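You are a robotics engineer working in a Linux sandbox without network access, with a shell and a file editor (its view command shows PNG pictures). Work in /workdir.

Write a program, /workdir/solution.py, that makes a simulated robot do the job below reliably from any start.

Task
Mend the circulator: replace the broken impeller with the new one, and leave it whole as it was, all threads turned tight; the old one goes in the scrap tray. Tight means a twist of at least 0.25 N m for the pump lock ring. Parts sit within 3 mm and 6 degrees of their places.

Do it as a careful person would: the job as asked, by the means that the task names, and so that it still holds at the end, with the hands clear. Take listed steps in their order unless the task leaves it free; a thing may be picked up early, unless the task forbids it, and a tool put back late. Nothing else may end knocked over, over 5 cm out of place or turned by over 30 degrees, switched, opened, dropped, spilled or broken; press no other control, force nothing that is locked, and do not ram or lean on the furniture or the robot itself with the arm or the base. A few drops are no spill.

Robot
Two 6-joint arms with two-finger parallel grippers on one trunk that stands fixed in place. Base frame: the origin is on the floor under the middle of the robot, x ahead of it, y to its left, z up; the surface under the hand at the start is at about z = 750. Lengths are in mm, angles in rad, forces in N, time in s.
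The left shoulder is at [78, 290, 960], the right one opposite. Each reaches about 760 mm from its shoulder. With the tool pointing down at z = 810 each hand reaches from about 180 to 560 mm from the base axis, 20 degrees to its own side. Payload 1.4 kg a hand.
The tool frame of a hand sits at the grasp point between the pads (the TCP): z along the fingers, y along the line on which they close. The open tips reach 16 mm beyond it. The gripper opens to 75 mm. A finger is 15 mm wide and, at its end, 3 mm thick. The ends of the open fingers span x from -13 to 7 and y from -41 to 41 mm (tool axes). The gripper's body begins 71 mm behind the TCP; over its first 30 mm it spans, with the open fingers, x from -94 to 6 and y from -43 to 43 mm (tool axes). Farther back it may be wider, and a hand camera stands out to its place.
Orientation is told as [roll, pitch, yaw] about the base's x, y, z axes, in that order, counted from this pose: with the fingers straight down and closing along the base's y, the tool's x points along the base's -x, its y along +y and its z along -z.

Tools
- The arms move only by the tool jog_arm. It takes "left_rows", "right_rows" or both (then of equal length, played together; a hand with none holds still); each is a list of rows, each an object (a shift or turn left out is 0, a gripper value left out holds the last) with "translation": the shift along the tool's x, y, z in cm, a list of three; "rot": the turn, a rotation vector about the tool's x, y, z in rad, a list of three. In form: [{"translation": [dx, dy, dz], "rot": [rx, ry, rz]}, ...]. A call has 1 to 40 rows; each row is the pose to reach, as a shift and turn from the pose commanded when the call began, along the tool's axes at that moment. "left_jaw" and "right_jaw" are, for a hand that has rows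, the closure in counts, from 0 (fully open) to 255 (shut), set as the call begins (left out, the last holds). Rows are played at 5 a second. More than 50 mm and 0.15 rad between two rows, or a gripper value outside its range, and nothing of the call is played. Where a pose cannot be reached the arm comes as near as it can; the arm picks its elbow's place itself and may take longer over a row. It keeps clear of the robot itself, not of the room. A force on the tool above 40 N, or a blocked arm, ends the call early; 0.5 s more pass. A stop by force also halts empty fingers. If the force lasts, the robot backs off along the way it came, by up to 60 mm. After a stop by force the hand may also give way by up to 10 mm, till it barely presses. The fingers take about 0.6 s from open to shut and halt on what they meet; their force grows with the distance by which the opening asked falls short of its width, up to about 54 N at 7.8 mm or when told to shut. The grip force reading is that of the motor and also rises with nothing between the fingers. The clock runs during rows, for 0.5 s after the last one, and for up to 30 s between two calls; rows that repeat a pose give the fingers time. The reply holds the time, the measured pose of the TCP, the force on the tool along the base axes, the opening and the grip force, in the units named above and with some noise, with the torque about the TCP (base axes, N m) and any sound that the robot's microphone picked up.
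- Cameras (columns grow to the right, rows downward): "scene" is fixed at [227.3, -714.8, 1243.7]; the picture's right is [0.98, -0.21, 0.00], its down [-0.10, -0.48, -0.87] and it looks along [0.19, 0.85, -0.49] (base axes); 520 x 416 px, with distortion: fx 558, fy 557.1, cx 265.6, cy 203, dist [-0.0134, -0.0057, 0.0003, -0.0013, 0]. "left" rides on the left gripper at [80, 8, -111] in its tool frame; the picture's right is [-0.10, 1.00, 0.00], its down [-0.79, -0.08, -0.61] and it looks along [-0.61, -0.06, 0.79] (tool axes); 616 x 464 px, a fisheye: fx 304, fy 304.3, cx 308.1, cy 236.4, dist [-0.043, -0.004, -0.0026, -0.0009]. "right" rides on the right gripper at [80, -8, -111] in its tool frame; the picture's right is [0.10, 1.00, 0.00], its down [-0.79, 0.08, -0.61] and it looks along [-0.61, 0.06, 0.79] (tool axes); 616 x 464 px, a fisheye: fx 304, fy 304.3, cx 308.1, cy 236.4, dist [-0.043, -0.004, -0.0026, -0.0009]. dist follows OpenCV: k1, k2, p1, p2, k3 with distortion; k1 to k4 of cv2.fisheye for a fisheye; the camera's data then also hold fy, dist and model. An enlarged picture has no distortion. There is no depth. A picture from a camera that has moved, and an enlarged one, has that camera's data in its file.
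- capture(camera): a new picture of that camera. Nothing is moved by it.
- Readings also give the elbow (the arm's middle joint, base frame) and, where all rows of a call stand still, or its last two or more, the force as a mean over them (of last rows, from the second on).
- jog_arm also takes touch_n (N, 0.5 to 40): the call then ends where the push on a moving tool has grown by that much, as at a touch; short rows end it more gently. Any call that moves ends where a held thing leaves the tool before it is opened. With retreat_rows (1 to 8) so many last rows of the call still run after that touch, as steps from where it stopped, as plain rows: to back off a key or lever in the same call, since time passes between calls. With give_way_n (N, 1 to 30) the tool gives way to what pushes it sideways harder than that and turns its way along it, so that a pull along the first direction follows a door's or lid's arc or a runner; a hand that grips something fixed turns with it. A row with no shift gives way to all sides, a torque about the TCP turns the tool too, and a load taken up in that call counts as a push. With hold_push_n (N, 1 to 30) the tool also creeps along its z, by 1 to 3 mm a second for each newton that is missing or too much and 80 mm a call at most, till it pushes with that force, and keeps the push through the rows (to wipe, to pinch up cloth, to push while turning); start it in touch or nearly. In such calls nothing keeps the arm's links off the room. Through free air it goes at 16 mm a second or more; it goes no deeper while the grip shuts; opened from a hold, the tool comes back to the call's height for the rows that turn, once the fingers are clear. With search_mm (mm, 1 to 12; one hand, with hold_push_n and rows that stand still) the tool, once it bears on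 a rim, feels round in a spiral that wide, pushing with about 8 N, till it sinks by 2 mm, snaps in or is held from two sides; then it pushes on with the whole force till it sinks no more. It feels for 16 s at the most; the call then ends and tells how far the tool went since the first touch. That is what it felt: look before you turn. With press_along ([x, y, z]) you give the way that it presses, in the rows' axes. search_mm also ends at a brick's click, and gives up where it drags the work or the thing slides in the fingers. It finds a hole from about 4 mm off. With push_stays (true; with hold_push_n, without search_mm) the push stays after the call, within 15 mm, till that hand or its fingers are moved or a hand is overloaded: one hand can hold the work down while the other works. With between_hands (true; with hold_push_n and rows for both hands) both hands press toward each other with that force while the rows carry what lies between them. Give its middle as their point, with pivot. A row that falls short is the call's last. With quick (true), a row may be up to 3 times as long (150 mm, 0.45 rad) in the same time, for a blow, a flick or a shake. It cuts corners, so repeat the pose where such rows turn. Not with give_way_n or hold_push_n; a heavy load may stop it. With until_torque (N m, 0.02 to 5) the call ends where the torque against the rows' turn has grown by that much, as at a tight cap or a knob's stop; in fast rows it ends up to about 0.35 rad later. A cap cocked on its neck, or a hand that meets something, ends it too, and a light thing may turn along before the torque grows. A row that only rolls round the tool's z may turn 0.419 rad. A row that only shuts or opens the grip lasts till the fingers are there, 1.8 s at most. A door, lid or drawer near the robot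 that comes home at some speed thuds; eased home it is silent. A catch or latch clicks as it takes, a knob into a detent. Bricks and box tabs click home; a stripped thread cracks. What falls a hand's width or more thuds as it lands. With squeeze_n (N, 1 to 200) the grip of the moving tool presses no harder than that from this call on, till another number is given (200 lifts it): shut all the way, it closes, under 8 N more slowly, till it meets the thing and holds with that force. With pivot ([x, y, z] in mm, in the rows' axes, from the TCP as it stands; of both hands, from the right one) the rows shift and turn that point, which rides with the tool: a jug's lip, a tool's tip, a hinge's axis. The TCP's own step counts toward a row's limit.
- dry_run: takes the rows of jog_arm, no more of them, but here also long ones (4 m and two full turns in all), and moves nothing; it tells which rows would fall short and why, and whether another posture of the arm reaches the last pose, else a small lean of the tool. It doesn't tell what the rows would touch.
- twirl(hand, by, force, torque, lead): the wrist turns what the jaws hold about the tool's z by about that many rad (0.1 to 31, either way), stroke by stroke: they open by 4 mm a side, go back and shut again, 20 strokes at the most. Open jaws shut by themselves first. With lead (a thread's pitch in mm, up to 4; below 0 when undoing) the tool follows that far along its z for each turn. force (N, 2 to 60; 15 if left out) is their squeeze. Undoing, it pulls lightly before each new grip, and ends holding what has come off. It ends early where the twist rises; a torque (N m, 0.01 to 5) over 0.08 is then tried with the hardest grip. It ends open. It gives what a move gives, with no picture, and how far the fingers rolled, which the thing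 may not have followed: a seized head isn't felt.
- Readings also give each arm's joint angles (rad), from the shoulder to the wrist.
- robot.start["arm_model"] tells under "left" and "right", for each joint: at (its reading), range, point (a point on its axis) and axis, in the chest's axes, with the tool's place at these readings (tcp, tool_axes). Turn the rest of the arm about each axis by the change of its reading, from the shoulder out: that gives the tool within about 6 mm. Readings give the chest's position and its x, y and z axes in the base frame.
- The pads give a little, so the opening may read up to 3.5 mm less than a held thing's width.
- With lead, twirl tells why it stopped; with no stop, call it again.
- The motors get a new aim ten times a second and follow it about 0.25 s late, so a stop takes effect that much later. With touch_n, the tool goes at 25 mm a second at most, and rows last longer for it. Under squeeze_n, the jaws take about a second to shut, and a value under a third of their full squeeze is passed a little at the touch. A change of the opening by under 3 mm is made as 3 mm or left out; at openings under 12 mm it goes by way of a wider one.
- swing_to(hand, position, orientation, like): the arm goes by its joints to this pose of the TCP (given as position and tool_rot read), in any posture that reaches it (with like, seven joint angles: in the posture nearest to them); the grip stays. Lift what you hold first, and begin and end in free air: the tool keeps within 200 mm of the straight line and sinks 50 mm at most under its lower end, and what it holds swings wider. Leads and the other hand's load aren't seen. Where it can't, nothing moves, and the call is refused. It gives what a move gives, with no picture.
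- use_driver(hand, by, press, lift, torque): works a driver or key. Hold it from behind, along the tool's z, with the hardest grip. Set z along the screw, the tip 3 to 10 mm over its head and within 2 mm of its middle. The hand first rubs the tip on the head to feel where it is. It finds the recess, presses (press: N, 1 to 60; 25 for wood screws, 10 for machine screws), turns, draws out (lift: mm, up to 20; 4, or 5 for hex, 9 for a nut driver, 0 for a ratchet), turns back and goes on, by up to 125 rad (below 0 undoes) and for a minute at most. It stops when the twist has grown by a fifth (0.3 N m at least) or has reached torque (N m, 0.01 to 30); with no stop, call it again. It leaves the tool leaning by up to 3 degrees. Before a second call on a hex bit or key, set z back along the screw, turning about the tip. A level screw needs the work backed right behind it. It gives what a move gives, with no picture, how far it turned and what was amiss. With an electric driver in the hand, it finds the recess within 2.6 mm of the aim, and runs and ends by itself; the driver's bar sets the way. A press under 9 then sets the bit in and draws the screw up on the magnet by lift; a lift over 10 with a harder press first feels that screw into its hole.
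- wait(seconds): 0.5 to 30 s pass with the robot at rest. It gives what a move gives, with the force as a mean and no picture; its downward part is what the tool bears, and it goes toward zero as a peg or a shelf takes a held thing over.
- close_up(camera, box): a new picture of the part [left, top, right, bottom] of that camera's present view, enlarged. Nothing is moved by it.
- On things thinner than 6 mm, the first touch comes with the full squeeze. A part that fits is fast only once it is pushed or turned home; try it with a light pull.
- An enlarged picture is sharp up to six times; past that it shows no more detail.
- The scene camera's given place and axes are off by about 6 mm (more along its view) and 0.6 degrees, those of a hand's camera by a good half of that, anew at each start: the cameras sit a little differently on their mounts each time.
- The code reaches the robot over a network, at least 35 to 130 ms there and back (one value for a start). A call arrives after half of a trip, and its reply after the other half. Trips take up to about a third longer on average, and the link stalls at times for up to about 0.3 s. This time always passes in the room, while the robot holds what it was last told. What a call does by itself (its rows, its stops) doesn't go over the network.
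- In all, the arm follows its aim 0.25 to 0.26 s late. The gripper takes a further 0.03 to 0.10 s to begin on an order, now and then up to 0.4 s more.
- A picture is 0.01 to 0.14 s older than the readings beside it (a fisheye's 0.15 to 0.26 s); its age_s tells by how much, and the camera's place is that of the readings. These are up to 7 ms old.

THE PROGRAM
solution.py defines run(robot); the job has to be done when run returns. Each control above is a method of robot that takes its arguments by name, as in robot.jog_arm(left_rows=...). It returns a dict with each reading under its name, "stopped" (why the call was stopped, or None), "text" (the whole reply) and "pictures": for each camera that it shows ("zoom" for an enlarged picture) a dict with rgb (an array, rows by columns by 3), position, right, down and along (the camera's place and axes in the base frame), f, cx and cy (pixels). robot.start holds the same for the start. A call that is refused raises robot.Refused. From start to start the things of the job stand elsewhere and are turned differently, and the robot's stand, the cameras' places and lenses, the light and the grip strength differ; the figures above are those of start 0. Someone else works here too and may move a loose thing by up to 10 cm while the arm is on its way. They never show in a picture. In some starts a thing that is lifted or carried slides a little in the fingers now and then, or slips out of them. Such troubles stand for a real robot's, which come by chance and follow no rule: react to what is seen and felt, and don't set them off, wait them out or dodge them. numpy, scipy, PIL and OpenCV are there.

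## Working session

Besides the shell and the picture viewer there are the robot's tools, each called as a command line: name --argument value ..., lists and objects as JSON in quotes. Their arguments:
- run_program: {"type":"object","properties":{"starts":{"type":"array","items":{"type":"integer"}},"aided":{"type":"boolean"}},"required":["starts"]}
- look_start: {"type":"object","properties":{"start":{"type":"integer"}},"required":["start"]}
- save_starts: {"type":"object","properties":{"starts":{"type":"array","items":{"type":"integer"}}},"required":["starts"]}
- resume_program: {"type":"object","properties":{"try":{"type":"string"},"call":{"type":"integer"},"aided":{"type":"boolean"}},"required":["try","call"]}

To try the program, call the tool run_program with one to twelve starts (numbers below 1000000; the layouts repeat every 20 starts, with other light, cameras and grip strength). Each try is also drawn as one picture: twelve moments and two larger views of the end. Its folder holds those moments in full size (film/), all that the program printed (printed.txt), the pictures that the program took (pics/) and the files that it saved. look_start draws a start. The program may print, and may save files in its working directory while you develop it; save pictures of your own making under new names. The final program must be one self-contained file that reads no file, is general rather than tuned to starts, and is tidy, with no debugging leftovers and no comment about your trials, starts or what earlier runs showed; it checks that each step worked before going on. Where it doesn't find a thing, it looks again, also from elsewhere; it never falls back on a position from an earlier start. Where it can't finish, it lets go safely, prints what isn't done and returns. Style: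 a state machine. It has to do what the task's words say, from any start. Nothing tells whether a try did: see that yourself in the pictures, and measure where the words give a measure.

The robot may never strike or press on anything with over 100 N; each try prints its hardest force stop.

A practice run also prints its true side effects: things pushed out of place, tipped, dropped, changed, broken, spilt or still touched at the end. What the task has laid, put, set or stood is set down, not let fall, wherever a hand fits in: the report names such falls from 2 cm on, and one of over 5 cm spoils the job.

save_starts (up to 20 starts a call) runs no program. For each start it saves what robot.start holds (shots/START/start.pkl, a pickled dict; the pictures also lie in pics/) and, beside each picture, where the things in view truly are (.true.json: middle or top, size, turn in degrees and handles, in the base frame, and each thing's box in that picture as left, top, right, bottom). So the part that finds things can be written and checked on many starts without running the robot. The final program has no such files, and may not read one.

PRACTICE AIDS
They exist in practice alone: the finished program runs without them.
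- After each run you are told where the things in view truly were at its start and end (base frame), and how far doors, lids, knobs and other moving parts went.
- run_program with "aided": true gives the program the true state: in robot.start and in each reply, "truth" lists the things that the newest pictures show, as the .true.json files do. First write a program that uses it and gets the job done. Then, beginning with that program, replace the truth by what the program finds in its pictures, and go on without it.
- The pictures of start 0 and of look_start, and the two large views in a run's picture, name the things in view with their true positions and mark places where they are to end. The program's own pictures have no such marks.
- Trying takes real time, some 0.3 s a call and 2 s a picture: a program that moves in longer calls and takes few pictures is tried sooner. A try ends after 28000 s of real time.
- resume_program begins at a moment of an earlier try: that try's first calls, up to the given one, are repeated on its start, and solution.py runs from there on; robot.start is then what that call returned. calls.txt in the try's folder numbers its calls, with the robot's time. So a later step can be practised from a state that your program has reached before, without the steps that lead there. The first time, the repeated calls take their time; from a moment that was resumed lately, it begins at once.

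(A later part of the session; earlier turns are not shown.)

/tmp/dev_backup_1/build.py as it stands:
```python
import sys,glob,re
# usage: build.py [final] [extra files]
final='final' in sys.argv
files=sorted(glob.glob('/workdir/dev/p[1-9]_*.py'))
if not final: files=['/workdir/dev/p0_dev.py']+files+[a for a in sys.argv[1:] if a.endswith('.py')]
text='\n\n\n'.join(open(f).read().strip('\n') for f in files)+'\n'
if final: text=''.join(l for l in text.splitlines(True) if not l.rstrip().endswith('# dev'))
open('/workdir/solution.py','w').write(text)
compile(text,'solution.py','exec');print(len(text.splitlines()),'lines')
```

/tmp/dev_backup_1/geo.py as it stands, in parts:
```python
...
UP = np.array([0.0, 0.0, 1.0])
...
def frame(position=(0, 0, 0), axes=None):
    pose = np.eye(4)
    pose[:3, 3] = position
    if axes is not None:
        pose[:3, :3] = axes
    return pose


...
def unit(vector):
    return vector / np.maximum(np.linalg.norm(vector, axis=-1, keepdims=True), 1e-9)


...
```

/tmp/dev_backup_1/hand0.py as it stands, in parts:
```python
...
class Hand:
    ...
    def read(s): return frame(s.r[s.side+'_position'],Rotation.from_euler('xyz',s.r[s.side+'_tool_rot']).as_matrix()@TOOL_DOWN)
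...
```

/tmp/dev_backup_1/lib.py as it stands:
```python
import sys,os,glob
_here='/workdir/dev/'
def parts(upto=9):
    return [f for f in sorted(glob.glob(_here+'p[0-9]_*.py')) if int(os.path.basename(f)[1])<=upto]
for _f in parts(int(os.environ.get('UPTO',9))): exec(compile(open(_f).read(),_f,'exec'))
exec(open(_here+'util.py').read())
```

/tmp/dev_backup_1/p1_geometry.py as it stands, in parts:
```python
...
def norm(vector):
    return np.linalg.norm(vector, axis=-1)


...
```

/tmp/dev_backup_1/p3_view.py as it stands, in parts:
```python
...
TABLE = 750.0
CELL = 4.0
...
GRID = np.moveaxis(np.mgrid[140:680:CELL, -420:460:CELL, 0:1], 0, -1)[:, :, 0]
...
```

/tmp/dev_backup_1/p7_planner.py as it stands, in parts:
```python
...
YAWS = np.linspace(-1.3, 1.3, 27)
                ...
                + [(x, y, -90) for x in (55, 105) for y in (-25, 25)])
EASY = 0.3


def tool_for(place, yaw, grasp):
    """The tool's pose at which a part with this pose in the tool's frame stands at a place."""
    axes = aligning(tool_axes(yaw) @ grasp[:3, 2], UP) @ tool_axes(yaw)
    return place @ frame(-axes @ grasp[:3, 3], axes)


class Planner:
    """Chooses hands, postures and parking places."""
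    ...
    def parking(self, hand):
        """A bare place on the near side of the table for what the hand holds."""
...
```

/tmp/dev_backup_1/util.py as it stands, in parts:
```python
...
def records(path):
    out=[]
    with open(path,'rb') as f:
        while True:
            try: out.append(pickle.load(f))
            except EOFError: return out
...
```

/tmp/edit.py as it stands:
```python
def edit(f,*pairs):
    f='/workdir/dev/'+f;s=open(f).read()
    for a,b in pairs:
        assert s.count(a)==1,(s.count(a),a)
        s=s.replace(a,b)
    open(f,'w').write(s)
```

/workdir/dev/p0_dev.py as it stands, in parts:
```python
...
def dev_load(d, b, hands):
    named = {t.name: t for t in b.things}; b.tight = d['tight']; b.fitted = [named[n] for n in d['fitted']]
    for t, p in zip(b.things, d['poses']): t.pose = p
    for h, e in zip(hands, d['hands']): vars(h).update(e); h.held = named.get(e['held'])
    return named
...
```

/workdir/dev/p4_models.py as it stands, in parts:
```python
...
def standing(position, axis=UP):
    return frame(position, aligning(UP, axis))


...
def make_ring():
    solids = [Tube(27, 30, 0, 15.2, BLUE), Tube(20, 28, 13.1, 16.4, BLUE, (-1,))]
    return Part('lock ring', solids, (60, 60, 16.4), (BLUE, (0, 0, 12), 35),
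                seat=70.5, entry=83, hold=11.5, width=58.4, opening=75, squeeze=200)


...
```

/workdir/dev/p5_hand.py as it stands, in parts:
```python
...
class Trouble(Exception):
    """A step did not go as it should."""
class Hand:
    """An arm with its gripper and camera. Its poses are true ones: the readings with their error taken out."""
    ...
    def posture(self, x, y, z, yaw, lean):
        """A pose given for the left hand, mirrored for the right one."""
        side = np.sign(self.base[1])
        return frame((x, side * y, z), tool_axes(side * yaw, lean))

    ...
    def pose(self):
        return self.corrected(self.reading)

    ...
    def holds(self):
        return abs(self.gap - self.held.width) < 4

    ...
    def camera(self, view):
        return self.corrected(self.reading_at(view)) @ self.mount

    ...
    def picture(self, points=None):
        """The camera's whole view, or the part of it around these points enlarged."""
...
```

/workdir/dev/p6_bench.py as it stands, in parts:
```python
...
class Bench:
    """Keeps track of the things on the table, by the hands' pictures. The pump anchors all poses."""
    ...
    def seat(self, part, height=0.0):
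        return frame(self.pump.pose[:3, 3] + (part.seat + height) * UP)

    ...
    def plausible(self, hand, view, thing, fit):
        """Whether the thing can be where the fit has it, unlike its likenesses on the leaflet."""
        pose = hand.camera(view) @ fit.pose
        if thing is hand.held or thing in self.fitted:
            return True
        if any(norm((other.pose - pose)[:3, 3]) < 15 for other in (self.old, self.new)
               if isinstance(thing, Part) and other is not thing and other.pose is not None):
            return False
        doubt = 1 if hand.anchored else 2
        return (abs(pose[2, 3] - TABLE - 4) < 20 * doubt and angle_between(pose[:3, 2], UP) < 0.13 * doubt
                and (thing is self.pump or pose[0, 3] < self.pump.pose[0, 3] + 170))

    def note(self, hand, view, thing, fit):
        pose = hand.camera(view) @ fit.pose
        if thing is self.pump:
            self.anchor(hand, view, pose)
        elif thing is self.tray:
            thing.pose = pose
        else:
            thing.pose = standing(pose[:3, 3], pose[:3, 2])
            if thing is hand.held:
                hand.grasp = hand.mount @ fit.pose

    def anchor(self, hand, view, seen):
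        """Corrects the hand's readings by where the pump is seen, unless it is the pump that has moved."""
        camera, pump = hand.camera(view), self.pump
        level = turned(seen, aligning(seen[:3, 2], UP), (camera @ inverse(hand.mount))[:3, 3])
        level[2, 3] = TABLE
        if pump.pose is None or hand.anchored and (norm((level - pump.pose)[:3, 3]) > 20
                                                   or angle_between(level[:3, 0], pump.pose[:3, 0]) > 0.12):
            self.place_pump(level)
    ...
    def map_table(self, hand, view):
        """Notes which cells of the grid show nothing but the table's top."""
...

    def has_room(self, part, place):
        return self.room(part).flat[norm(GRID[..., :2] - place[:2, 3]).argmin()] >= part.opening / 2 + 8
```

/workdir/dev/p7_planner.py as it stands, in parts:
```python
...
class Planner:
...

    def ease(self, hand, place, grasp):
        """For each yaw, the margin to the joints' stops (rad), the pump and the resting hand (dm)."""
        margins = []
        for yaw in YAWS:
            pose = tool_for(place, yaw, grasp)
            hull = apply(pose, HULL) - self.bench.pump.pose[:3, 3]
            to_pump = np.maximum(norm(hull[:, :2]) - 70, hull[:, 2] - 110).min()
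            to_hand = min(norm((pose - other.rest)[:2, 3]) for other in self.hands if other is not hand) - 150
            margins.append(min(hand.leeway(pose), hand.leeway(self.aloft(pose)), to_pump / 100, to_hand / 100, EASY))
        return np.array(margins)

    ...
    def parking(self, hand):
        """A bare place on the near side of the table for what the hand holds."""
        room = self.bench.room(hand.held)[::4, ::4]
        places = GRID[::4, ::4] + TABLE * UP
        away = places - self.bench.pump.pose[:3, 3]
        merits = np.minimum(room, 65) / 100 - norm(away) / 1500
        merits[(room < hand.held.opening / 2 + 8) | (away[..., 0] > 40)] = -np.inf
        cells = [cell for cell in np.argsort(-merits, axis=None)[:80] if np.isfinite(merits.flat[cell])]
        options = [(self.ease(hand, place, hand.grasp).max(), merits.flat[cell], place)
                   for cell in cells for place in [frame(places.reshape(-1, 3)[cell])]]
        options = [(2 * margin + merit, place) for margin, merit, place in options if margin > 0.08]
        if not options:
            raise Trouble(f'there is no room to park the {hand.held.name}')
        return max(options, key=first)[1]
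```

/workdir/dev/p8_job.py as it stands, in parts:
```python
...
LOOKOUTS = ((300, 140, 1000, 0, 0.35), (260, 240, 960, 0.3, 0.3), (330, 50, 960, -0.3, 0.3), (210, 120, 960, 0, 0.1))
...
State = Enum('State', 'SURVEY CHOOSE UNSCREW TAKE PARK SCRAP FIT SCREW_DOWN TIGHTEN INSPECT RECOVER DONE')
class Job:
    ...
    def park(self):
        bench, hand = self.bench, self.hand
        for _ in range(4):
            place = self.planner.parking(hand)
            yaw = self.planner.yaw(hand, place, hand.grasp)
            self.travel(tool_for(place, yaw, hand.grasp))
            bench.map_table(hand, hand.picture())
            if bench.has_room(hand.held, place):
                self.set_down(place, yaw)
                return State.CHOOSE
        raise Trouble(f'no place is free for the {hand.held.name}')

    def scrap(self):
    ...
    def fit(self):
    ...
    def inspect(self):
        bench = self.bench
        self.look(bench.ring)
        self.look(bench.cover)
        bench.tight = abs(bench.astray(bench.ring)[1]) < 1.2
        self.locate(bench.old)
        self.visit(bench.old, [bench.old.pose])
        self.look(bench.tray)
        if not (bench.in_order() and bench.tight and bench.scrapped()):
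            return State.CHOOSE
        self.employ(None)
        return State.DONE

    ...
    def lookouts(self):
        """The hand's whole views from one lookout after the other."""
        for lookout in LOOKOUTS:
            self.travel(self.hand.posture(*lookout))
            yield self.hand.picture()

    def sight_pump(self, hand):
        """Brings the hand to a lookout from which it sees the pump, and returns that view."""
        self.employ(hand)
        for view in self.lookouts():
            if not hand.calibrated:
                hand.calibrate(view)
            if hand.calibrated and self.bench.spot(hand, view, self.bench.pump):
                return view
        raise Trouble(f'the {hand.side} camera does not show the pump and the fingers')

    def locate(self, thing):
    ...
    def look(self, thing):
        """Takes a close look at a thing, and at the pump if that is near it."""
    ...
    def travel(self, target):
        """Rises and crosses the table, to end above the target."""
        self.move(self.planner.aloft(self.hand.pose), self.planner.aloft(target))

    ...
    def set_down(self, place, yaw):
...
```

View /tmp/m.png

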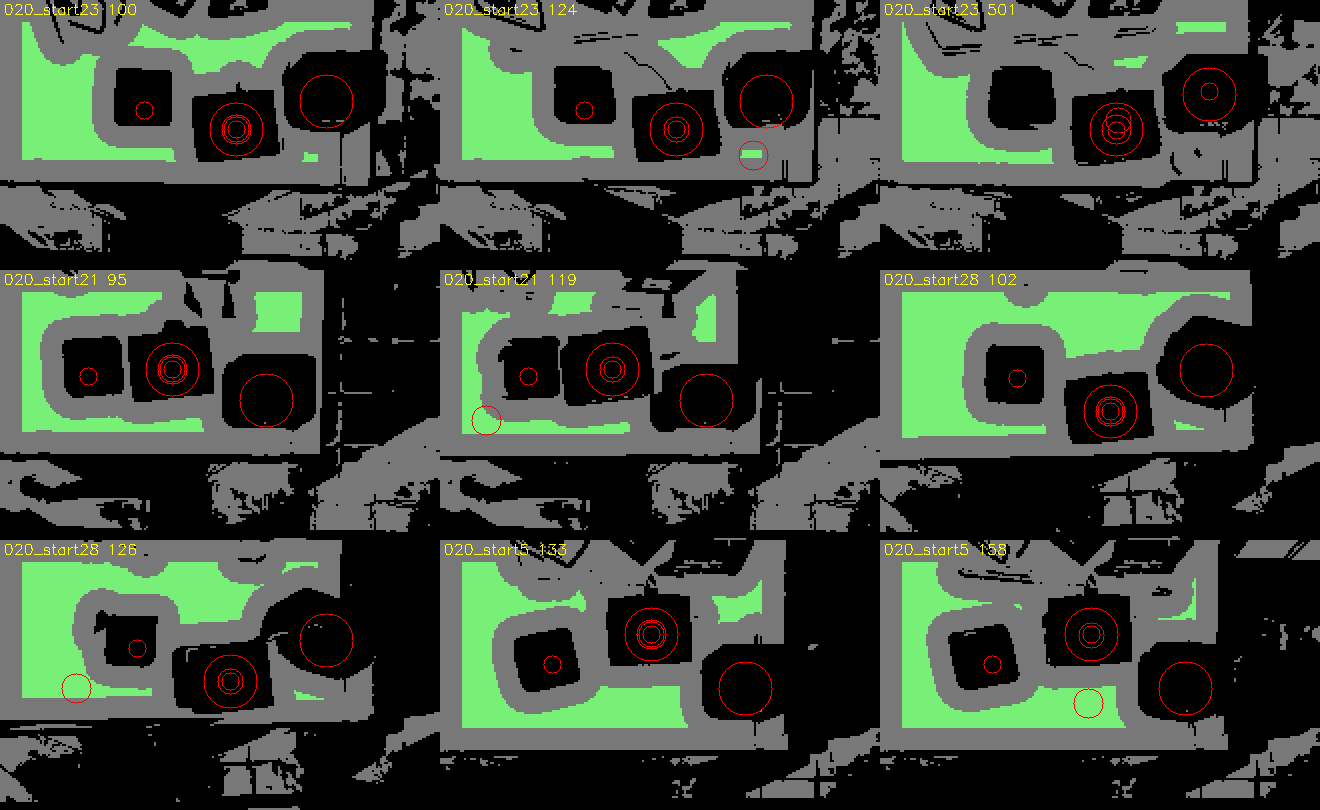

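View /workdir/runs/020_start23/film.png

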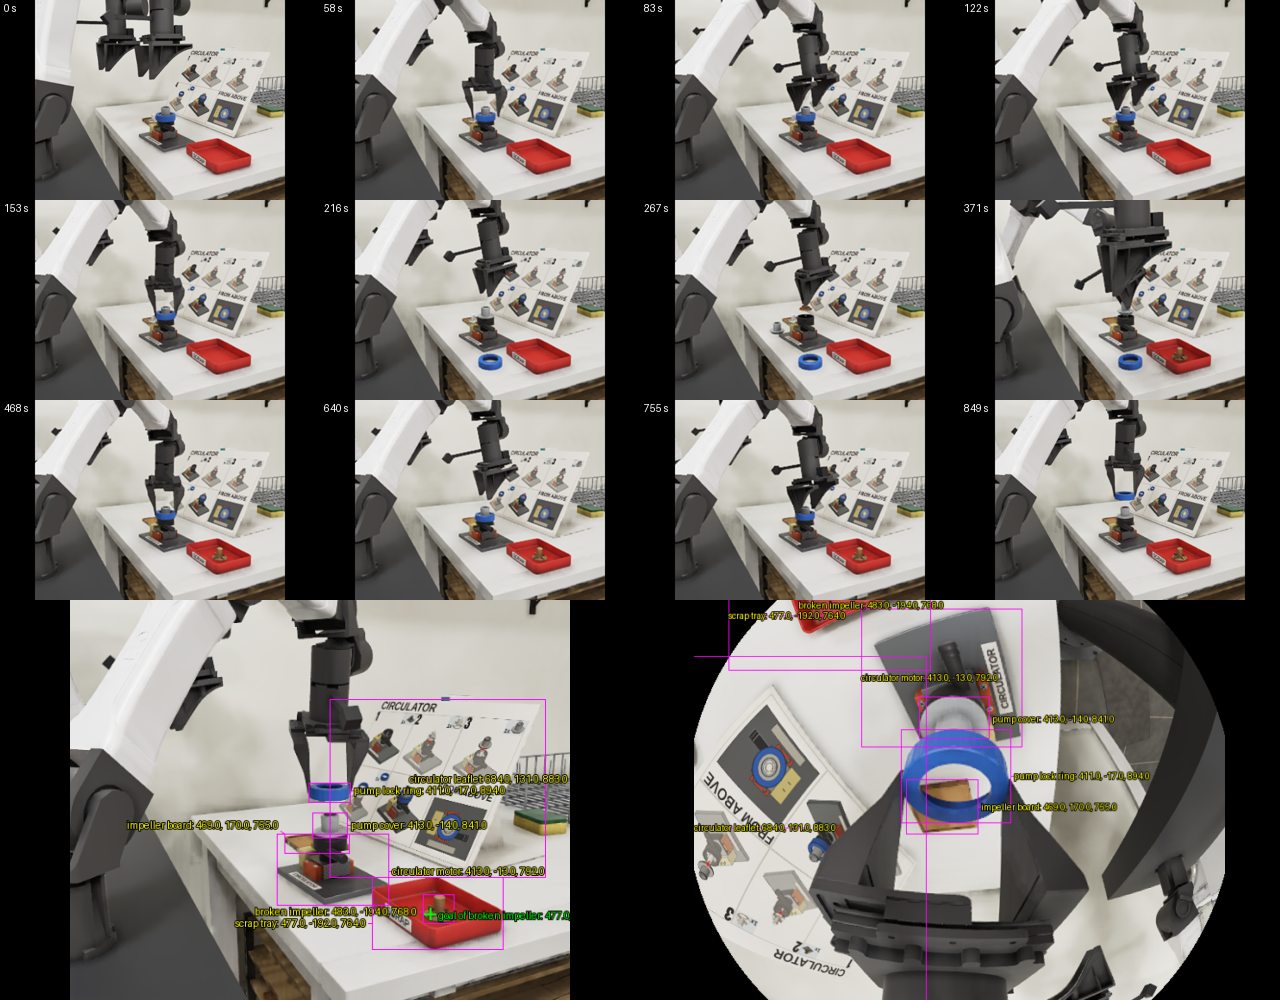

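```bash
cd /workdir; cat > /tmp/e32.py <<'E'
exec(open('/tmp/edit.py').read())
edit('p4_models.py',("seat=70.5, entry=83,","seat=70.5, entry=84.5,"))
edit('p6_bench.py',
("""        if thing is hand.held or thing in self.fitted:
            return True
""","""        if thing is hand.held or thing in self.fitted and norm((pose - self.seat(thing, 8))[:3, 3]) < 18:
            return True
"""),
("""            thing.pose = standing(pose[:3, 3], pose[:3, 2])
            if thing is hand.held:
                hand.grasp = hand.mount @ fit.pose
""","""            thing.pose = standing(pose[:3, 3], pose[:3, 2])
            if thing is hand.held:
                hand.grasp = hand.mount @ fit.pose
            elif thing in self.fitted[:1]:
                self.centre(thing, unit((pose - hand.camera(view))[:3, 3]))

    def centre(self, impeller, sight):
        \"\"\"Slides it along the line of sight onto the shaft: in the housing it shows too little to tell its distance.\"\"\"
        slide = (self.seat(impeller) - impeller.pose)[:2, 3] @ sight[:2] / (sight[:2] @ sight[:2])
        impeller.pose = frame(np.clip(slide, -9, 9) * sight) @ impeller.pose
"""),
("""    def has_room(self, part, place):
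        return self.room(part).flat[norm(GRID[..., :2] - place[:2, 3]).argmin()] >= part.opening / 2 + 8""",
"""    def room_at(self, part, place):
        return self.room(part).flat[norm(GRID[..., :2] - place[:2, 3]).argmin()]"""))
edit('p7_planner.py',
("""        \"\"\"A bare place on the near side of the table for what the hand holds.\"\"\"
        room = self.bench.room(hand.held)[::4, ::4]
        places = GRID[::4, ::4] + TABLE * UP
        away = places - self.bench.pump.pose[:3, 3]
        merits = np.minimum(room, 65) / 100 - norm(away) / 1500
        merits[(room < hand.held.opening / 2 + 8) | (away[..., 0] > 40)] = -np.inf
        cells = [cell for cell in np.argsort(-merits, axis=None)[:80] if np.isfinite(merits.flat[cell])]
        options = [(self.ease(hand, place, hand.grasp).max(), merits.flat[cell], place)
                   for cell in cells for place in [frame(places.reshape(-1, 3)[cell])]]
        options = [(2 * margin + merit, place) for margin, merit, place in options if margin > 0.08]
        if not options:
            raise Trouble(f'there is no room to park the {hand.held.name}')
        return max(options, key=first)[1]""",
"""        \"\"\"A bare place on the near side of the table for what the hand holds, or None.\"\"\"
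        part, options = hand.held, []
        room, points = self.bench.room(part)[::3, ::3], GRID[::3, ::3] + TABLE * UP
        away = points - self.bench.pump.pose[:3, 3]
        merits = np.minimum(room, 65) / 100 - norm(away) / 1500 - 0.4 * (room < part.opening / 2 + 8)
        usable = (room >= part.size[0] / 2 + 8) & (away[..., 0] < 40)
        for merit, point in zip(merits[usable], points[usable]):
            margin = self.ease(hand, frame(point), hand.grasp, YAWS[1::3]).max()
            if margin > 0.08:
                options.append((2 * margin + merit, frame(point)))
        return max(options, key=first, default=(0, None))[1]"""),
("def ease(self, hand, place, grasp):","def ease(self, hand, place, grasp, yaws=YAWS):"),
("        for yaw in YAWS:\n","        for yaw in yaws:\n"))
edit('p8_job.py',
("""        for _ in range(4):
            place = self.planner.parking(hand)
            yaw = self.planner.yaw(hand, place, hand.grasp)
            self.travel(tool_for(place, yaw, hand.grasp))
            bench.map_table(hand, hand.picture())
            if bench.has_room(hand.held, place):
                self.set_down(place, yaw)
                return State.CHOOSE
        raise Trouble(f'no place is free for the {hand.held.name}')
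""","""        for lookout in LOOKOUTS:
            place = self.planner.parking(hand)
            if place is None:
                self.travel(hand.posture(*lookout))
                bench.map_table(hand, hand.picture())
                continue
            yaw, room = self.planner.yaw(hand, place, hand.grasp), bench.room_at(hand.held, place)
            self.travel(tool_for(place, yaw, hand.grasp))
            bench.map_table(hand, hand.picture())
            if bench.room_at(hand.held, place) >= min(room - CELL, hand.held.opening / 2 + 8):
                self.set_down(place, yaw)
                return State.CHOOSE
        raise Trouble(f'no place is free for the {hand.held.name}')
"""),
("""        self.look(bench.cover)
""",""))
E
python3 /tmp/e32.py; python3 dev/build.py
cat > /tmp/t25.py <<'E'
exec(open('/workdir/dev/lib.py').read())
import time
for run in sorted(glob.glob('/workdir/runs/020_*')):
    recs=[r for r in records(run+'/states.pkl') if r['state'] in('PARK',)]
    for r in recs[:3]:
        b=Bench();hs=[Hand.__new__(Hand),Hand.__new__(Hand)];dev_load(r,b,hs)
        b.bare=np.unpackbits(r['bare'])[:b.bare.size].reshape(b.bare.shape)>0
        h=hs[r['hand']=='right'];p=Planner(b,hs);t=time.time();pl=p.parking(h)
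        print(run[-7:],r['calls'],h.side,h.held.name,None if pl is None else (pl[:2,3],b.room_at(h.held,pl),p.ease(h,pl,h.grasp).max()),'%.1fs'%(time.time()-t))
E
python3 /tmp/t25.py
cat > /tmp/events.py <<'E'
# things that moved while not held, slides in the fingers, troubles
import sys,glob,re,ast,numpy as np
for run in sorted(glob.glob('/workdir/runs/%s*'%sys.argv[1])):
    print('=====',run[-11:]);last={};state='';held=None;tool=None;call=0;touched=set()
    for l in open(run+'/log.txt'):
        s=l.strip()
        if s.startswith('=='):
            state=s
            if 'TAKE' in s or 'UNSCREW' in s: tool=None
        if s.startswith('#'): call=s.split()[0]
        if 'TROUBLE' in s or ('pump placed' in s and 'SURVEY' not in state) or 'twists' in s or 'force stop' in s: print('  ',call,state[3:22],s)
        if s.startswith('#') and 'stopped' in s and 'touch_n' not in s and 'until_torque' not in s and 'search' not in s: print('  ',state[3:22],s[:300])
        if s.startswith(('== PARK','== FIT','== SCRAP')): touched.add({'lock':'ring','old':'broken'}.get(s.split()[2],s.split()[2]))
        if s.startswith('look') and state.startswith('== FIT'):
            t=np.array(re.search(r'in tool \[([^]]*)\]',s).group(1).split(),float)
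            if tool is not None and 2<np.linalg.norm(t-tool)<25: print('  ',call,state[3:22],'slide',(t-tool).round(1))
            tool=t
        if s.startswith('truth'):
            for n,c,y,ti in ast.literal_eval(s[6:]):
                c=np.array(c)
                if n in last and (np.linalg.norm(c-last[n])>10 or ti>20) and n not in touched and np.any(c!=last[n]): print('  ',call,state[3:22],'moved',n,last[n],c,'tilt',ti)
                last[n]=c
            if not state.startswith('== FIT'): touched=set()
E
python3 /tmp/events.py 020 | grep -v "no room"
```

```text
1391 lines
start21 95 left lock ring (array([368., 228.]), np.float64(60.0), np.float64(0.3)) 0.7s
start21 119 left cover (array([368., 240.]), np.float64(55.99999237060547), np.float64(0.3)) 0.5s
start22 115 right lock ring (array([320.,  36.]), np.float64(80.7255859375), np.float64(0.3)) 2.0s
start22 139 right cover (array([296., -24.]), np.float64(65.41657626280684), np.float64(0.3)) 1.9s
start23 100 right lock ring (array([ 368., -156.]), np.float64(49.5751953125), np.float64(0.3)) 0.6s
start23 124 right cover (array([ 392., -252.]), np.float64(34.36280059814453), np.float64(0.3)) 0.6s
start23 501 right lock ring (array([344., 108.]), np.float64(40.0), np.float64(0.16449663094391462)) 0.6s
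start27 92 left lock ring (array([320., 252.]), np.float64(64.0), np.float64(0.3)) 0.4s
start27 116 left cover (array([320., 384.]), np.float64(64.0), np.float64(0.3)) 0.4s
start28 102 left lock ring (array([368., 288.]), np.float64(67.19998931884766), np.float64(0.3)) 0.7s
start28 126 left cover (array([416., 396.]), np.float64(64.0), np.float64(0.3)) 0.4s
_start5 133 left lock ring (array([344.,  36.]), np.float64(84.78759765625), np.float64(0.3)) 1.7s
_start5 158 left cover (array([344., 144.]), np.float64(67.97518920898438), np.float64(0.3)) 1.6s
===== 020_start21
   #150 SCRAP old impeller  moved broken [416. -68. 873.] [420. -74. 768.] tilt 0
   #266 FIT new impeller ca slide [-1.6  0.8  1.2]
===== 020_start22
   #170 SCRAP old impeller  moved broken [ 397. -186.  872.] [ 400. -193.  768.] tilt 0
   #461 TIGHTEN None call 4 twists [0.0, 0.24, 0.44, 0.49, 0.63]
   #463 INSPECT None call 4 TROUBLE the cover is not where it was
===== 020_start23
   #155 SCRAP old impeller  moved broken [ 471. -190.  870.] [ 483. -194.  768.] tilt 0
   #390 TIGHTEN None call 3 twists [0.0, 0.2, 0.37, 0.41, 0.55]
===== 020_start27
   #148 SCRAP old impeller  moved broken [411. -85. 875.] [411. -86. 768.] tilt 0
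===== 020_start28
   #158 SCRAP old impeller  moved broken [ 476. -193.  876.] [ 474. -190.  768.] tilt 0
   #308 FIT new impeller ca slide [ 1.2  0.1 -1.7]
===== /020_start5
   #190 SCRAP old impeller  moved broken [ 384. -149.  868.] [ 388. -154.  768.] tilt 0
   #421 FIT lock ring call  slide [-0.7  0.1 -2.3]
   #554 TIGHTEN None call 5 twists [0.0, 0.27, 0.37, 0.56]
```

```bash
cd /workdir; cat > /tmp/e33.py <<'E'
exec(open('/tmp/edit.py').read())
edit('p7_planner.py',("0.4 * (room < part.opening / 2 + 8)","0.4 * (room < AMPLE)"),("EASY = 0.3\n","EASY = 0.3\nAMPLE = 45\n"))
edit('p8_job.py',("min(room - CELL, hand.held.opening / 2 + 8)","min(room - CELL, AMPLE)"))
E
python3 /tmp/e33.py; python3 dev/build.py
```

```text
1392 lines
```

run_program --starts '[29,30,31,32,33,34,36,37,38,39,46,41]' --aided true

```text
start 29: the program ran to its end; ended at 706 s after 456 calls; force stops 0; side effects: none; picture: runs/021_start29/film.png
truly, at the start (base frame, mm): circulator motor middle [477.0, -56.0, 792.0], turned -75.0 degrees; new impeller middle [421.0, 129.0, 772.0], turned -90.0 degrees; pump cover middle [477.0, -56.0, 841.0], turned -75.0 degrees; pump lock ring middle [477.0, -56.0, 828.0], turned -75.0 degrees; scrap top [373.0, -228.0, 754.0], turned -90.0 degrees; scrap tray middle [373.0, -228.0, 764.0], turned -90.0 degrees; impeller board middle [421.0, 129.0, 755.0], turned -90.0 degrees; circulator leaflet middle [685.0, -32.0, 883.0], turned -92.0 degrees
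truly, at the end (base frame, mm): circulator motor middle [476.0, -55.0, 792.0], turned -76.0 degrees; new impeller middle [476.0, -55.0, 828.0], turned -109.0 degrees; pump cover middle [476.0, -55.0, 841.0], turned -78.0 degrees; pump lock ring middle [476.0, -55.0, 828.0], turned 107.0 degrees; broken impeller middle [370.0, -229.0, 768.0], turned -74.0 degrees; scrap top [373.0, -228.0, 754.0], turned -90.0 degrees; scrap tray middle [373.0, -228.0, 764.0], turned -90.0 degrees; impeller board middle [421.0, 129.0, 755.0], turned -90.0 degrees
TAKE: the right hand was stopped: stopped in row 9 (right hand): the held thing left the tool; the commanded pose is now the measured one
The circulator has its new impeller and is tight; the old one is in the scrap tray.

start 30: the program ran to its end; ended at 740 s after 465 calls; force stops 0; side effects: none; picture: runs/021_start30/film.png
truly, at the start (base frame, mm): circulator motor middle [358.0, 92.0, 792.0], turned -77.0 degrees; new impeller middle [398.0, 253.0, 772.0], turned 153.0 degrees; pump cover middle [358.0, 92.0, 841.0], turned -77.0 degrees; pump lock ring middle [358.0, 92.0, 828.0], turned -77.0 degrees; broken impeller middle [358.0, 92.0, 828.0], turned -77.0 degrees; scrap top [359.0, -96.0, 754.0], turned -86.0 degrees; scrap tray middle [359.0, -96.0, 764.0], turned -86.0 degrees; impeller board middle [421.0, 272.0, 755.0], turned -106.0 degrees; circulator leaflet middle [640.0, 117.0, 883.0], turned -88.0 degrees
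truly, at the end (base frame, mm): circulator motor middle [358.0, 92.0, 792.0], turned -77.0 degrees; pump cover middle [357.0, 91.0, 841.0], turned -78.0 degrees; pump lock ring middle [358.0, 92.0, 828.0], turned 21.0 degrees; broken impeller middle [361.0, -98.0, 768.0], turned -83.0 degrees; scrap top [359.0, -96.0, 754.0], turned -86.0 degrees; impeller board middle [421.0, 272.0, 755.0], turned -106.0 degrees; scrap tray middle [359.0, -96.0, 764.0], turned -86.0 degrees
SCREW_DOWN: the lock ring has moved
SCREW_DOWN: the lock ring has moved
SCREW_DOWN: the lock ring has moved
SCREW_DOWN: the lock ring has moved
SCREW_DOWN: the lock ring has moved
The circulator has its new impeller and is tight; the old one is in the scrap tray.

start 31: the program ran to its end; ended at 632 s after 401 calls; force stops 0; side effects: none; picture: runs/021_start31/film.png
truly, at the start (base frame, mm): circulator motor middle [416.0, 9.0, 792.0], turned -76.0 degrees; new impeller middle [470.0, 211.0, 772.0], turned -88.0 degrees; pump cover middle [416.0, 9.0, 841.0], turned -76.0 degrees; pump lock ring middle [416.0, 9.0, 828.0], turned -76.0 degrees; scrap top [436.0, -190.0, 754.0], turned -94.0 degrees; impeller board middle [470.0, 211.0, 755.0], turned -88.0 degrees; scrap tray middle [436.0, -190.0, 764.0], turned -94.0 degrees; circulator leaflet middle [685.0, 68.0, 883.0], turned -84.0 degrees
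truly, at the end (base frame, mm): circulator motor middle [414.0, 8.0, 792.0], turned -75.0 degrees; new impeller middle [414.0, 8.0, 828.0], turned -88.0 degrees; pump cover middle [414.0, 8.0, 841.0], turned -75.0 degrees; pump lock ring middle [414.0, 8.0, 828.0], turned 2.0 degrees; broken impeller middle [441.0, -194.0, 768.0], turned -73.0 degrees; scrap top [436.0, -190.0, 754.0], turned -94.0 degrees; scrap tray middle [436.0, -190.0, 764.0], turned -94.0 degrees; impeller board middle [470.0, 211.0, 755.0], turned -88.0 degrees
truly, parts that move: pizza box lid flap turns from 90 (shut) to 0 (open) degrees: 0 at the start, 0 to 0 on the way, 0 at the end
The circulator has its new impeller and is tight; the old one is in the scrap tray.

start 32: the program ran to its end; ended at 633 s after 403 calls; force stops 0; side effects: none; picture: runs/021_start32/film.png
truly, at the start (base frame, mm): circulator motor middle [355.0, 6.0, 792.0], turned -70.0 degrees; new impeller middle [420.0, 165.0, 772.0], turned -90.0 degrees; pump cover middle [355.0, 6.0, 841.0], turned -70.0 degrees; pump lock ring middle [355.0, 6.0, 828.0], turned -70.0 degrees; broken impeller middle [355.0, 6.0, 828.0], turned -70.0 degrees; scrap top [380.0, -186.0, 754.0], turned -94.0 degrees; scrap tray middle [380.0, -186.0, 764.0], turned -94.0 degrees; impeller board middle [420.0, 165.0, 755.0], turned -90.0 degrees; circulator leaflet middle [625.0, 26.0, 883.0], turned -82.0 degrees
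truly, at the end (base frame, mm): circulator motor middle [354.0, 6.0, 792.0], turned -70.0 degrees; new impeller middle [355.0, 6.0, 828.0], turned -87.0 degrees; pump cover middle [355.0, 6.0, 841.0], turned -72.0 degrees; pump lock ring middle [354.0, 6.0, 828.0], turned 76.0 degrees; broken impeller middle [380.0, -185.0, 768.0], turned -70.0 degrees; scrap top [380.0, -186.0, 754.0], turned -94.0 degrees; scrap tray middle [380.0, -186.0, 764.0], turned -94.0 degrees; impeller board middle [420.0, 165.0, 755.0], turned -90.0 degrees
The circulator has its new impeller and is tight; the old one is in the scrap tray.

start 33: the program ran to its end; ended at 705 s after 431 calls; force stops 0; side effects: none; picture: runs/021_start33/film.png
truly, at the start (base frame, mm): circulator motor middle [437.0, 40.0, 792.0], turned -94.0 degrees; new impeller middle [437.0, 243.0, 772.0], turned -162.0 degrees; pump cover middle [437.0, 40.0, 841.0], turned -94.0 degrees; pump lock ring middle [437.0, 40.0, 828.0], turned -94.0 degrees; scrap top [441.0, -134.0, 754.0], turned -85.0 degrees; impeller board middle [425.0, 226.0, 755.0], turned -83.0 degrees; scrap tray middle [441.0, -134.0, 764.0], turned -85.0 degrees; circulator leaflet middle [680.0, 71.0, 883.0], turned -84.0 degrees
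truly, at the end (base frame, mm): circulator motor middle [437.0, 39.0, 792.0], turned -94.0 degrees; new impeller middle [437.0, 39.0, 828.0], turned -161.0 degrees; pump cover middle [437.0, 39.0, 841.0], turned -95.0 degrees; pump lock ring middle [437.0, 39.0, 828.0], turned 20.0 degrees; broken impeller middle [443.0, -133.0, 768.0], turned -106.0 degrees; scrap top [441.0, -134.0, 754.0], turned -85.0 degrees; impeller board middle [425.0, 226.0, 755.0], turned -83.0 degrees; scrap tray middle [441.0, -134.0, 764.0], turned -85.0 degrees
truly, parts that move: pizza box left lid wing turns from 90 (shut) to 0 (open) degrees: 0 at the start, 0 to 0 on the way, 0 at the end; pizza box lid turns from 90 (shut) to 0 (open) degrees: 0 at the start, 0 to 0 on the way, 0 at the end
TAKE: the new impeller has moved
TAKE: the new impeller is not where it was
The circulator has its new impeller and is tight; the old one is in the scrap tray.

start 34: the program ran to its end; ended at 629 s after 388 calls; force stops 0; side effects: none; picture: runs/021_start34/film.png
truly, at the start (base frame, mm): circulator motor middle [451.0, 64.0, 792.0], turned -86.0 degrees; new impeller middle [506.0, 193.0, 772.0], turned -164.0 degrees; pump cover middle [451.0, 64.0, 841.0], turned -86.0 degrees; pump lock ring middle [451.0, 64.0, 828.0], turned -86.0 degrees; scrap top [459.0, -151.0, 754.0], turned -91.0 degrees; impeller board middle [520.0, 215.0, 755.0], turned -90.0 degrees; scrap tray middle [459.0, -151.0, 764.0], turned -91.0 degrees; circulator leaflet middle [733.0, 92.0, 883.0], turned -86.0 degrees
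truly, at the end (base frame, mm): circulator motor middle [450.0, 63.0, 792.0], turned -86.0 degrees; pump cover middle [449.0, 64.0, 841.0], turned -86.0 degrees; pump lock ring middle [450.0, 63.0, 828.0], turned -12.0 degrees; broken impeller middle [470.0, -148.0, 768.0], turned -103.0 degrees; scrap top [459.0, -151.0, 754.0], turned -91.0 degrees; scrap tray middle [459.0, -151.0, 764.0], turned -91.0 degrees; impeller board middle [520.0, 215.0, 755.0], turned -90.0 degrees
truly, parts that move: pizza box lid flap turns from 90 (shut) to 0 (open) degrees: 0 at the start, 0 to 0 on the way, 0 at the end
The circulator has its new impeller and is tight; the old one is in the scrap tray.

start 36: the program ran to its end; ended at 634 s after 376 calls; force stops 0; side effects: none; picture: runs/021_start36/film.png
truly, at the start (base frame, mm): circulator motor middle [405.0, 20.0, 792.0], turned -94.0 degrees; new impeller middle [446.0, 217.0, 772.0], turned -110.0 degrees; pump cover middle [405.0, 20.0, 841.0], turned -94.0 degrees; pump lock ring middle [405.0, 20.0, 828.0], turned -94.0 degrees; scrap top [443.0, -176.0, 754.0], turned -109.0 degrees; scrap tray middle [443.0, -176.0, 764.0], turned -109.0 degrees; impeller board middle [461.0, 208.0, 755.0], turned -75.0 degrees; circulator leaflet middle [713.0, 96.0, 883.0], turned -85.0 degrees
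truly, at the end (base frame, mm): circulator motor middle [404.0, 20.0, 792.0], turned -93.0 degrees; new impeller middle [404.0, 20.0, 828.0], turned -111.0 degrees; pump cover middle [404.0, 20.0, 841.0], turned -92.0 degrees; pump lock ring middle [404.0, 20.0, 828.0], turned 49.0 degrees; broken impeller middle [439.0, -177.0, 768.0], turned -103.0 degrees; scrap top [443.0, -176.0, 754.0], turned -109.0 degrees; scrap tray middle [443.0, -176.0, 764.0], turned -109.0 degrees; impeller board middle [461.0, 208.0, 755.0], turned -75.0 degrees
truly, parts that move: pizza box lid flap turns from 90 (shut) to 0 (open) degrees: 0 at the start, 0 to 0 on the way, 0 at the end; pizza box lid turns from 90 (shut) to 0 (open) degrees: 0 at the start, 0 to 0 on the way, 0 at the end; pizza box left lid wing turns from 90 (shut) to 0 (open) degrees: 0 at the start, 0 to 0 on the way, 0 at the end
The circulator has its new impeller and is tight; the old one is in the scrap tray.

start 37: the program ran to its end; ended at 670 s after 437 calls; force stops 0; side effects: none; picture: runs/021_start37/film.png
truly, at the start (base frame, mm): circulator motor middle [448.0, -42.0, 792.0], turned -105.0 degrees; new impeller middle [397.0, 146.0, 772.0], turned 91.0 degrees; pump cover middle [448.0, -42.0, 841.0], turned -105.0 degrees; pump lock ring middle [448.0, -42.0, 828.0], turned -105.0 degrees; scrap top [358.0, -239.0, 754.0], turned -78.0 degrees; impeller board middle [418.0, 140.0, 755.0], turned -82.0 degrees; scrap tray middle [358.0, -239.0, 764.0], turned -78.0 degrees; circulator leaflet middle [648.0, 26.0, 883.0], turned -93.0 degrees
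truly, at the end (base frame, mm): circulator motor middle [448.0, -42.0, 792.0], turned -106.0 degrees; new impeller middle [449.0, -42.0, 828.0], turned 63.0 degrees; pump cover middle [449.0, -42.0, 841.0], turned -106.0 degrees; pump lock ring middle [448.0, -42.0, 828.0], turned -116.0 degrees; broken impeller middle [361.0, -237.0, 768.0], turned -105.0 degrees; scrap top [358.0, -239.0, 754.0], turned -78.0 degrees; scrap tray middle [358.0, -239.0, 764.0], turned -78.0 degrees; impeller board middle [417.0, 140.0, 755.0], turned -81.0 degrees
The circulator has its new impeller and is tight; the old one is in the scrap tray.

start 38: the program ran to its end; ended at 597 s after 368 calls; force stops 0; side effects: none; picture: runs/021_start38/film.png
truly, at the start (base frame, mm): circulator motor middle [384.0, 8.0, 792.0], turned -99.0 degrees; new impeller middle [489.0, 190.0, 772.0], turned 153.0 degrees; pump cover middle [384.0, 8.0, 841.0], turned -99.0 degrees; pump lock ring middle [384.0, 8.0, 828.0], turned -99.0 degrees; scrap top [417.0, -177.0, 754.0], turned -89.0 degrees; scrap tray middle [417.0, -177.0, 764.0], turned -89.0 degrees; impeller board middle [466.0, 178.0, 755.0], turned -95.0 degrees; circulator leaflet middle [663.0, 62.0, 883.0], turned -91.0 degrees
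truly, at the end (base frame, mm): circulator motor middle [382.0, 7.0, 792.0], turned -98.0 degrees; new impeller middle [382.0, 7.0, 828.0], turned 152.0 degrees; pump cover middle [382.0, 8.0, 841.0], turned -99.0 degrees; pump lock ring middle [382.0, 7.0, 828.0], turned -54.0 degrees; broken impeller middle [416.0, -177.0, 768.0], turned -97.0 degrees; scrap top [417.0, -177.0, 754.0], turned -89.0 degrees; scrap tray middle [417.0, -177.0, 764.0], turned -89.0 degrees; impeller board middle [466.0, 178.0, 755.0], turned -95.0 degrees
truly, parts that move: pizza box lid flap turns from 90 (shut) to 0 (open) degrees: 0 at the start, 0 to 0 on the way, 0 at the end; pizza box left lid wing turns from 90 (shut) to 0 (open) degrees: 0 at the start, 0 to 0 on the way, 0 at the end
The circulator has its new impeller and is tight; the old one is in the scrap tray.

start 39: the program ran to its end; ended at 623 s after 390 calls; force stops 0; side effects: none; picture: runs/021_start39/film.png
truly, at the start (base frame, mm): circulator motor middle [419.0, -45.0, 792.0], turned -64.0 degrees; new impeller middle [469.0, 102.0, 772.0], turned 84.0 degrees; pump cover middle [419.0, -45.0, 841.0], turned -64.0 degrees; pump lock ring middle [419.0, -45.0, 828.0], turned -64.0 degrees; scrap top [459.0, -229.0, 754.0], turned -96.0 degrees; scrap tray middle [459.0, -229.0, 764.0], turned -96.0 degrees; impeller board middle [463.0, 121.0, 755.0], turned -87.0 degrees; circulator leaflet middle [713.0, -17.0, 883.0], turned -97.0 degrees
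truly, at the end (base frame, mm): circulator motor middle [418.0, -45.0, 792.0], turned -66.0 degrees; new impeller middle [417.0, -45.0, 828.0], turned 71.0 degrees; pump cover middle [417.0, -45.0, 841.0], turned -53.0 degrees; pump lock ring middle [418.0, -45.0, 828.0], turned 113.0 degrees; broken impeller middle [462.0, -229.0, 768.0], turned -64.0 degrees; scrap top [459.0, -229.0, 754.0], turned -96.0 degrees; scrap tray middle [459.0, -229.0, 764.0], turned -96.0 degrees; impeller board middle [463.0, 121.0, 755.0], turned -87.0 degrees
truly, parts that move: pizza box lid flap turns from 90 (shut) to 0 (open) degrees: 0 at the start, 0 to 0 on the way, 0 at the end; pizza box lid turns from 90 (shut) to 0 (open) degrees: 0 at the start, 0 to 0 on the way, 0 at the end; pizza box left lid wing turns from 90 (shut) to 0 (open) degrees: 0 at the start, 0 to 0 on the way, 0 at the end
The circulator has its new impeller and is tight; the old one is in the scrap tray.

start 46: the program ran to its end; ended at 687 s after 436 calls; force stops 0; side effects: none; picture: runs/021_start46/film.png
truly, at the start (base frame, mm): circulator motor middle [424.0, -1.0, 792.0], turned -97.0 degrees; new impeller middle [373.0, 179.0, 772.0], turned -132.0 degrees; pump cover middle [424.0, -1.0, 841.0], turned -97.0 degrees; pump lock ring middle [424.0, -1.0, 828.0], turned -97.0 degrees; scrap top [315.0, -186.0, 754.0], turned -82.0 degrees; scrap tray middle [315.0, -186.0, 764.0], turned -82.0 degrees; impeller board middle [362.0, 160.0, 755.0], turned -97.0 degrees; circulator leaflet middle [626.0, 55.0, 883.0], turned -89.0 degrees
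truly, at the end (base frame, mm): circulator motor middle [411.0, 17.0, 792.0], turned -113.0 degrees; new impeller middle [411.0, 17.0, 828.0], turned -147.0 degrees; pump cover middle [411.0, 17.0, 841.0], turned -122.0 degrees; pump lock ring middle [411.0, 17.0, 828.0], turned -55.0 degrees; broken impeller middle [320.0, -189.0, 768.0], turned -99.0 degrees; scrap top [315.0, -186.0, 754.0], turned -82.0 degrees; scrap tray middle [315.0, -186.0, 764.0], turned -82.0 degrees; impeller board middle [363.0, 161.0, 755.0], turned -96.0 degrees
truly, parts that move: pizza box left lid wing turns from 90 (shut) to 0 (open) degrees: 0 at the start, 0 to 0 on the way, 0 at the end; pizza box lid turns from 90 (shut) to 0 (open) degrees: 0 at the start, 0 to 0 on the way, 0 at the end; pizza box left back ear turns from 90 (shut) to 0 (open) degrees: 0 at the start, 0 to 0 on the way, 0 at the end
The circulator has its new impeller and is tight; the old one is in the scrap tray.

start 41: the program ran to its end; ended at 610 s after 386 calls; force stops 0; side effects: none; picture: runs/021_start41/film.png
truly, at the start (base frame, mm): circulator motor middle [476.0, 117.0, 792.0], turned -82.0 degrees; new impeller middle [459.0, 281.0, 772.0], turned 75.0 degrees; pump cover middle [476.0, 117.0, 841.0], turned -82.0 degrees; pump lock ring middle [476.0, 117.0, 828.0], turned -82.0 degrees; scrap top [416.0, -70.0, 754.0], turned -90.0 degrees; scrap tray middle [416.0, -70.0, 764.0], turned -90.0 degrees; impeller board middle [472.0, 269.0, 755.0], turned -86.0 degrees
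truly, at the end (base frame, mm): circulator motor middle [476.0, 117.0, 792.0], turned -83.0 degrees; new impeller middle [476.0, 117.0, 828.0], turned 75.0 degrees; pump cover middle [475.0, 117.0, 841.0], turned -83.0 degrees; pump lock ring middle [476.0, 117.0, 828.0], turned 14.0 degrees; broken impeller middle [417.0, -73.0, 768.0], turned -82.0 degrees; scrap top [416.0, -70.0, 754.0], turned -90.0 degrees; impeller board middle [472.0, 269.0, 755.0], turned -86.0 degrees; scrap tray middle [416.0, -70.0, 764.0], turned -90.0 degrees
The circulator has its new impeller and is tight; the old one is in the scrap tray.
```

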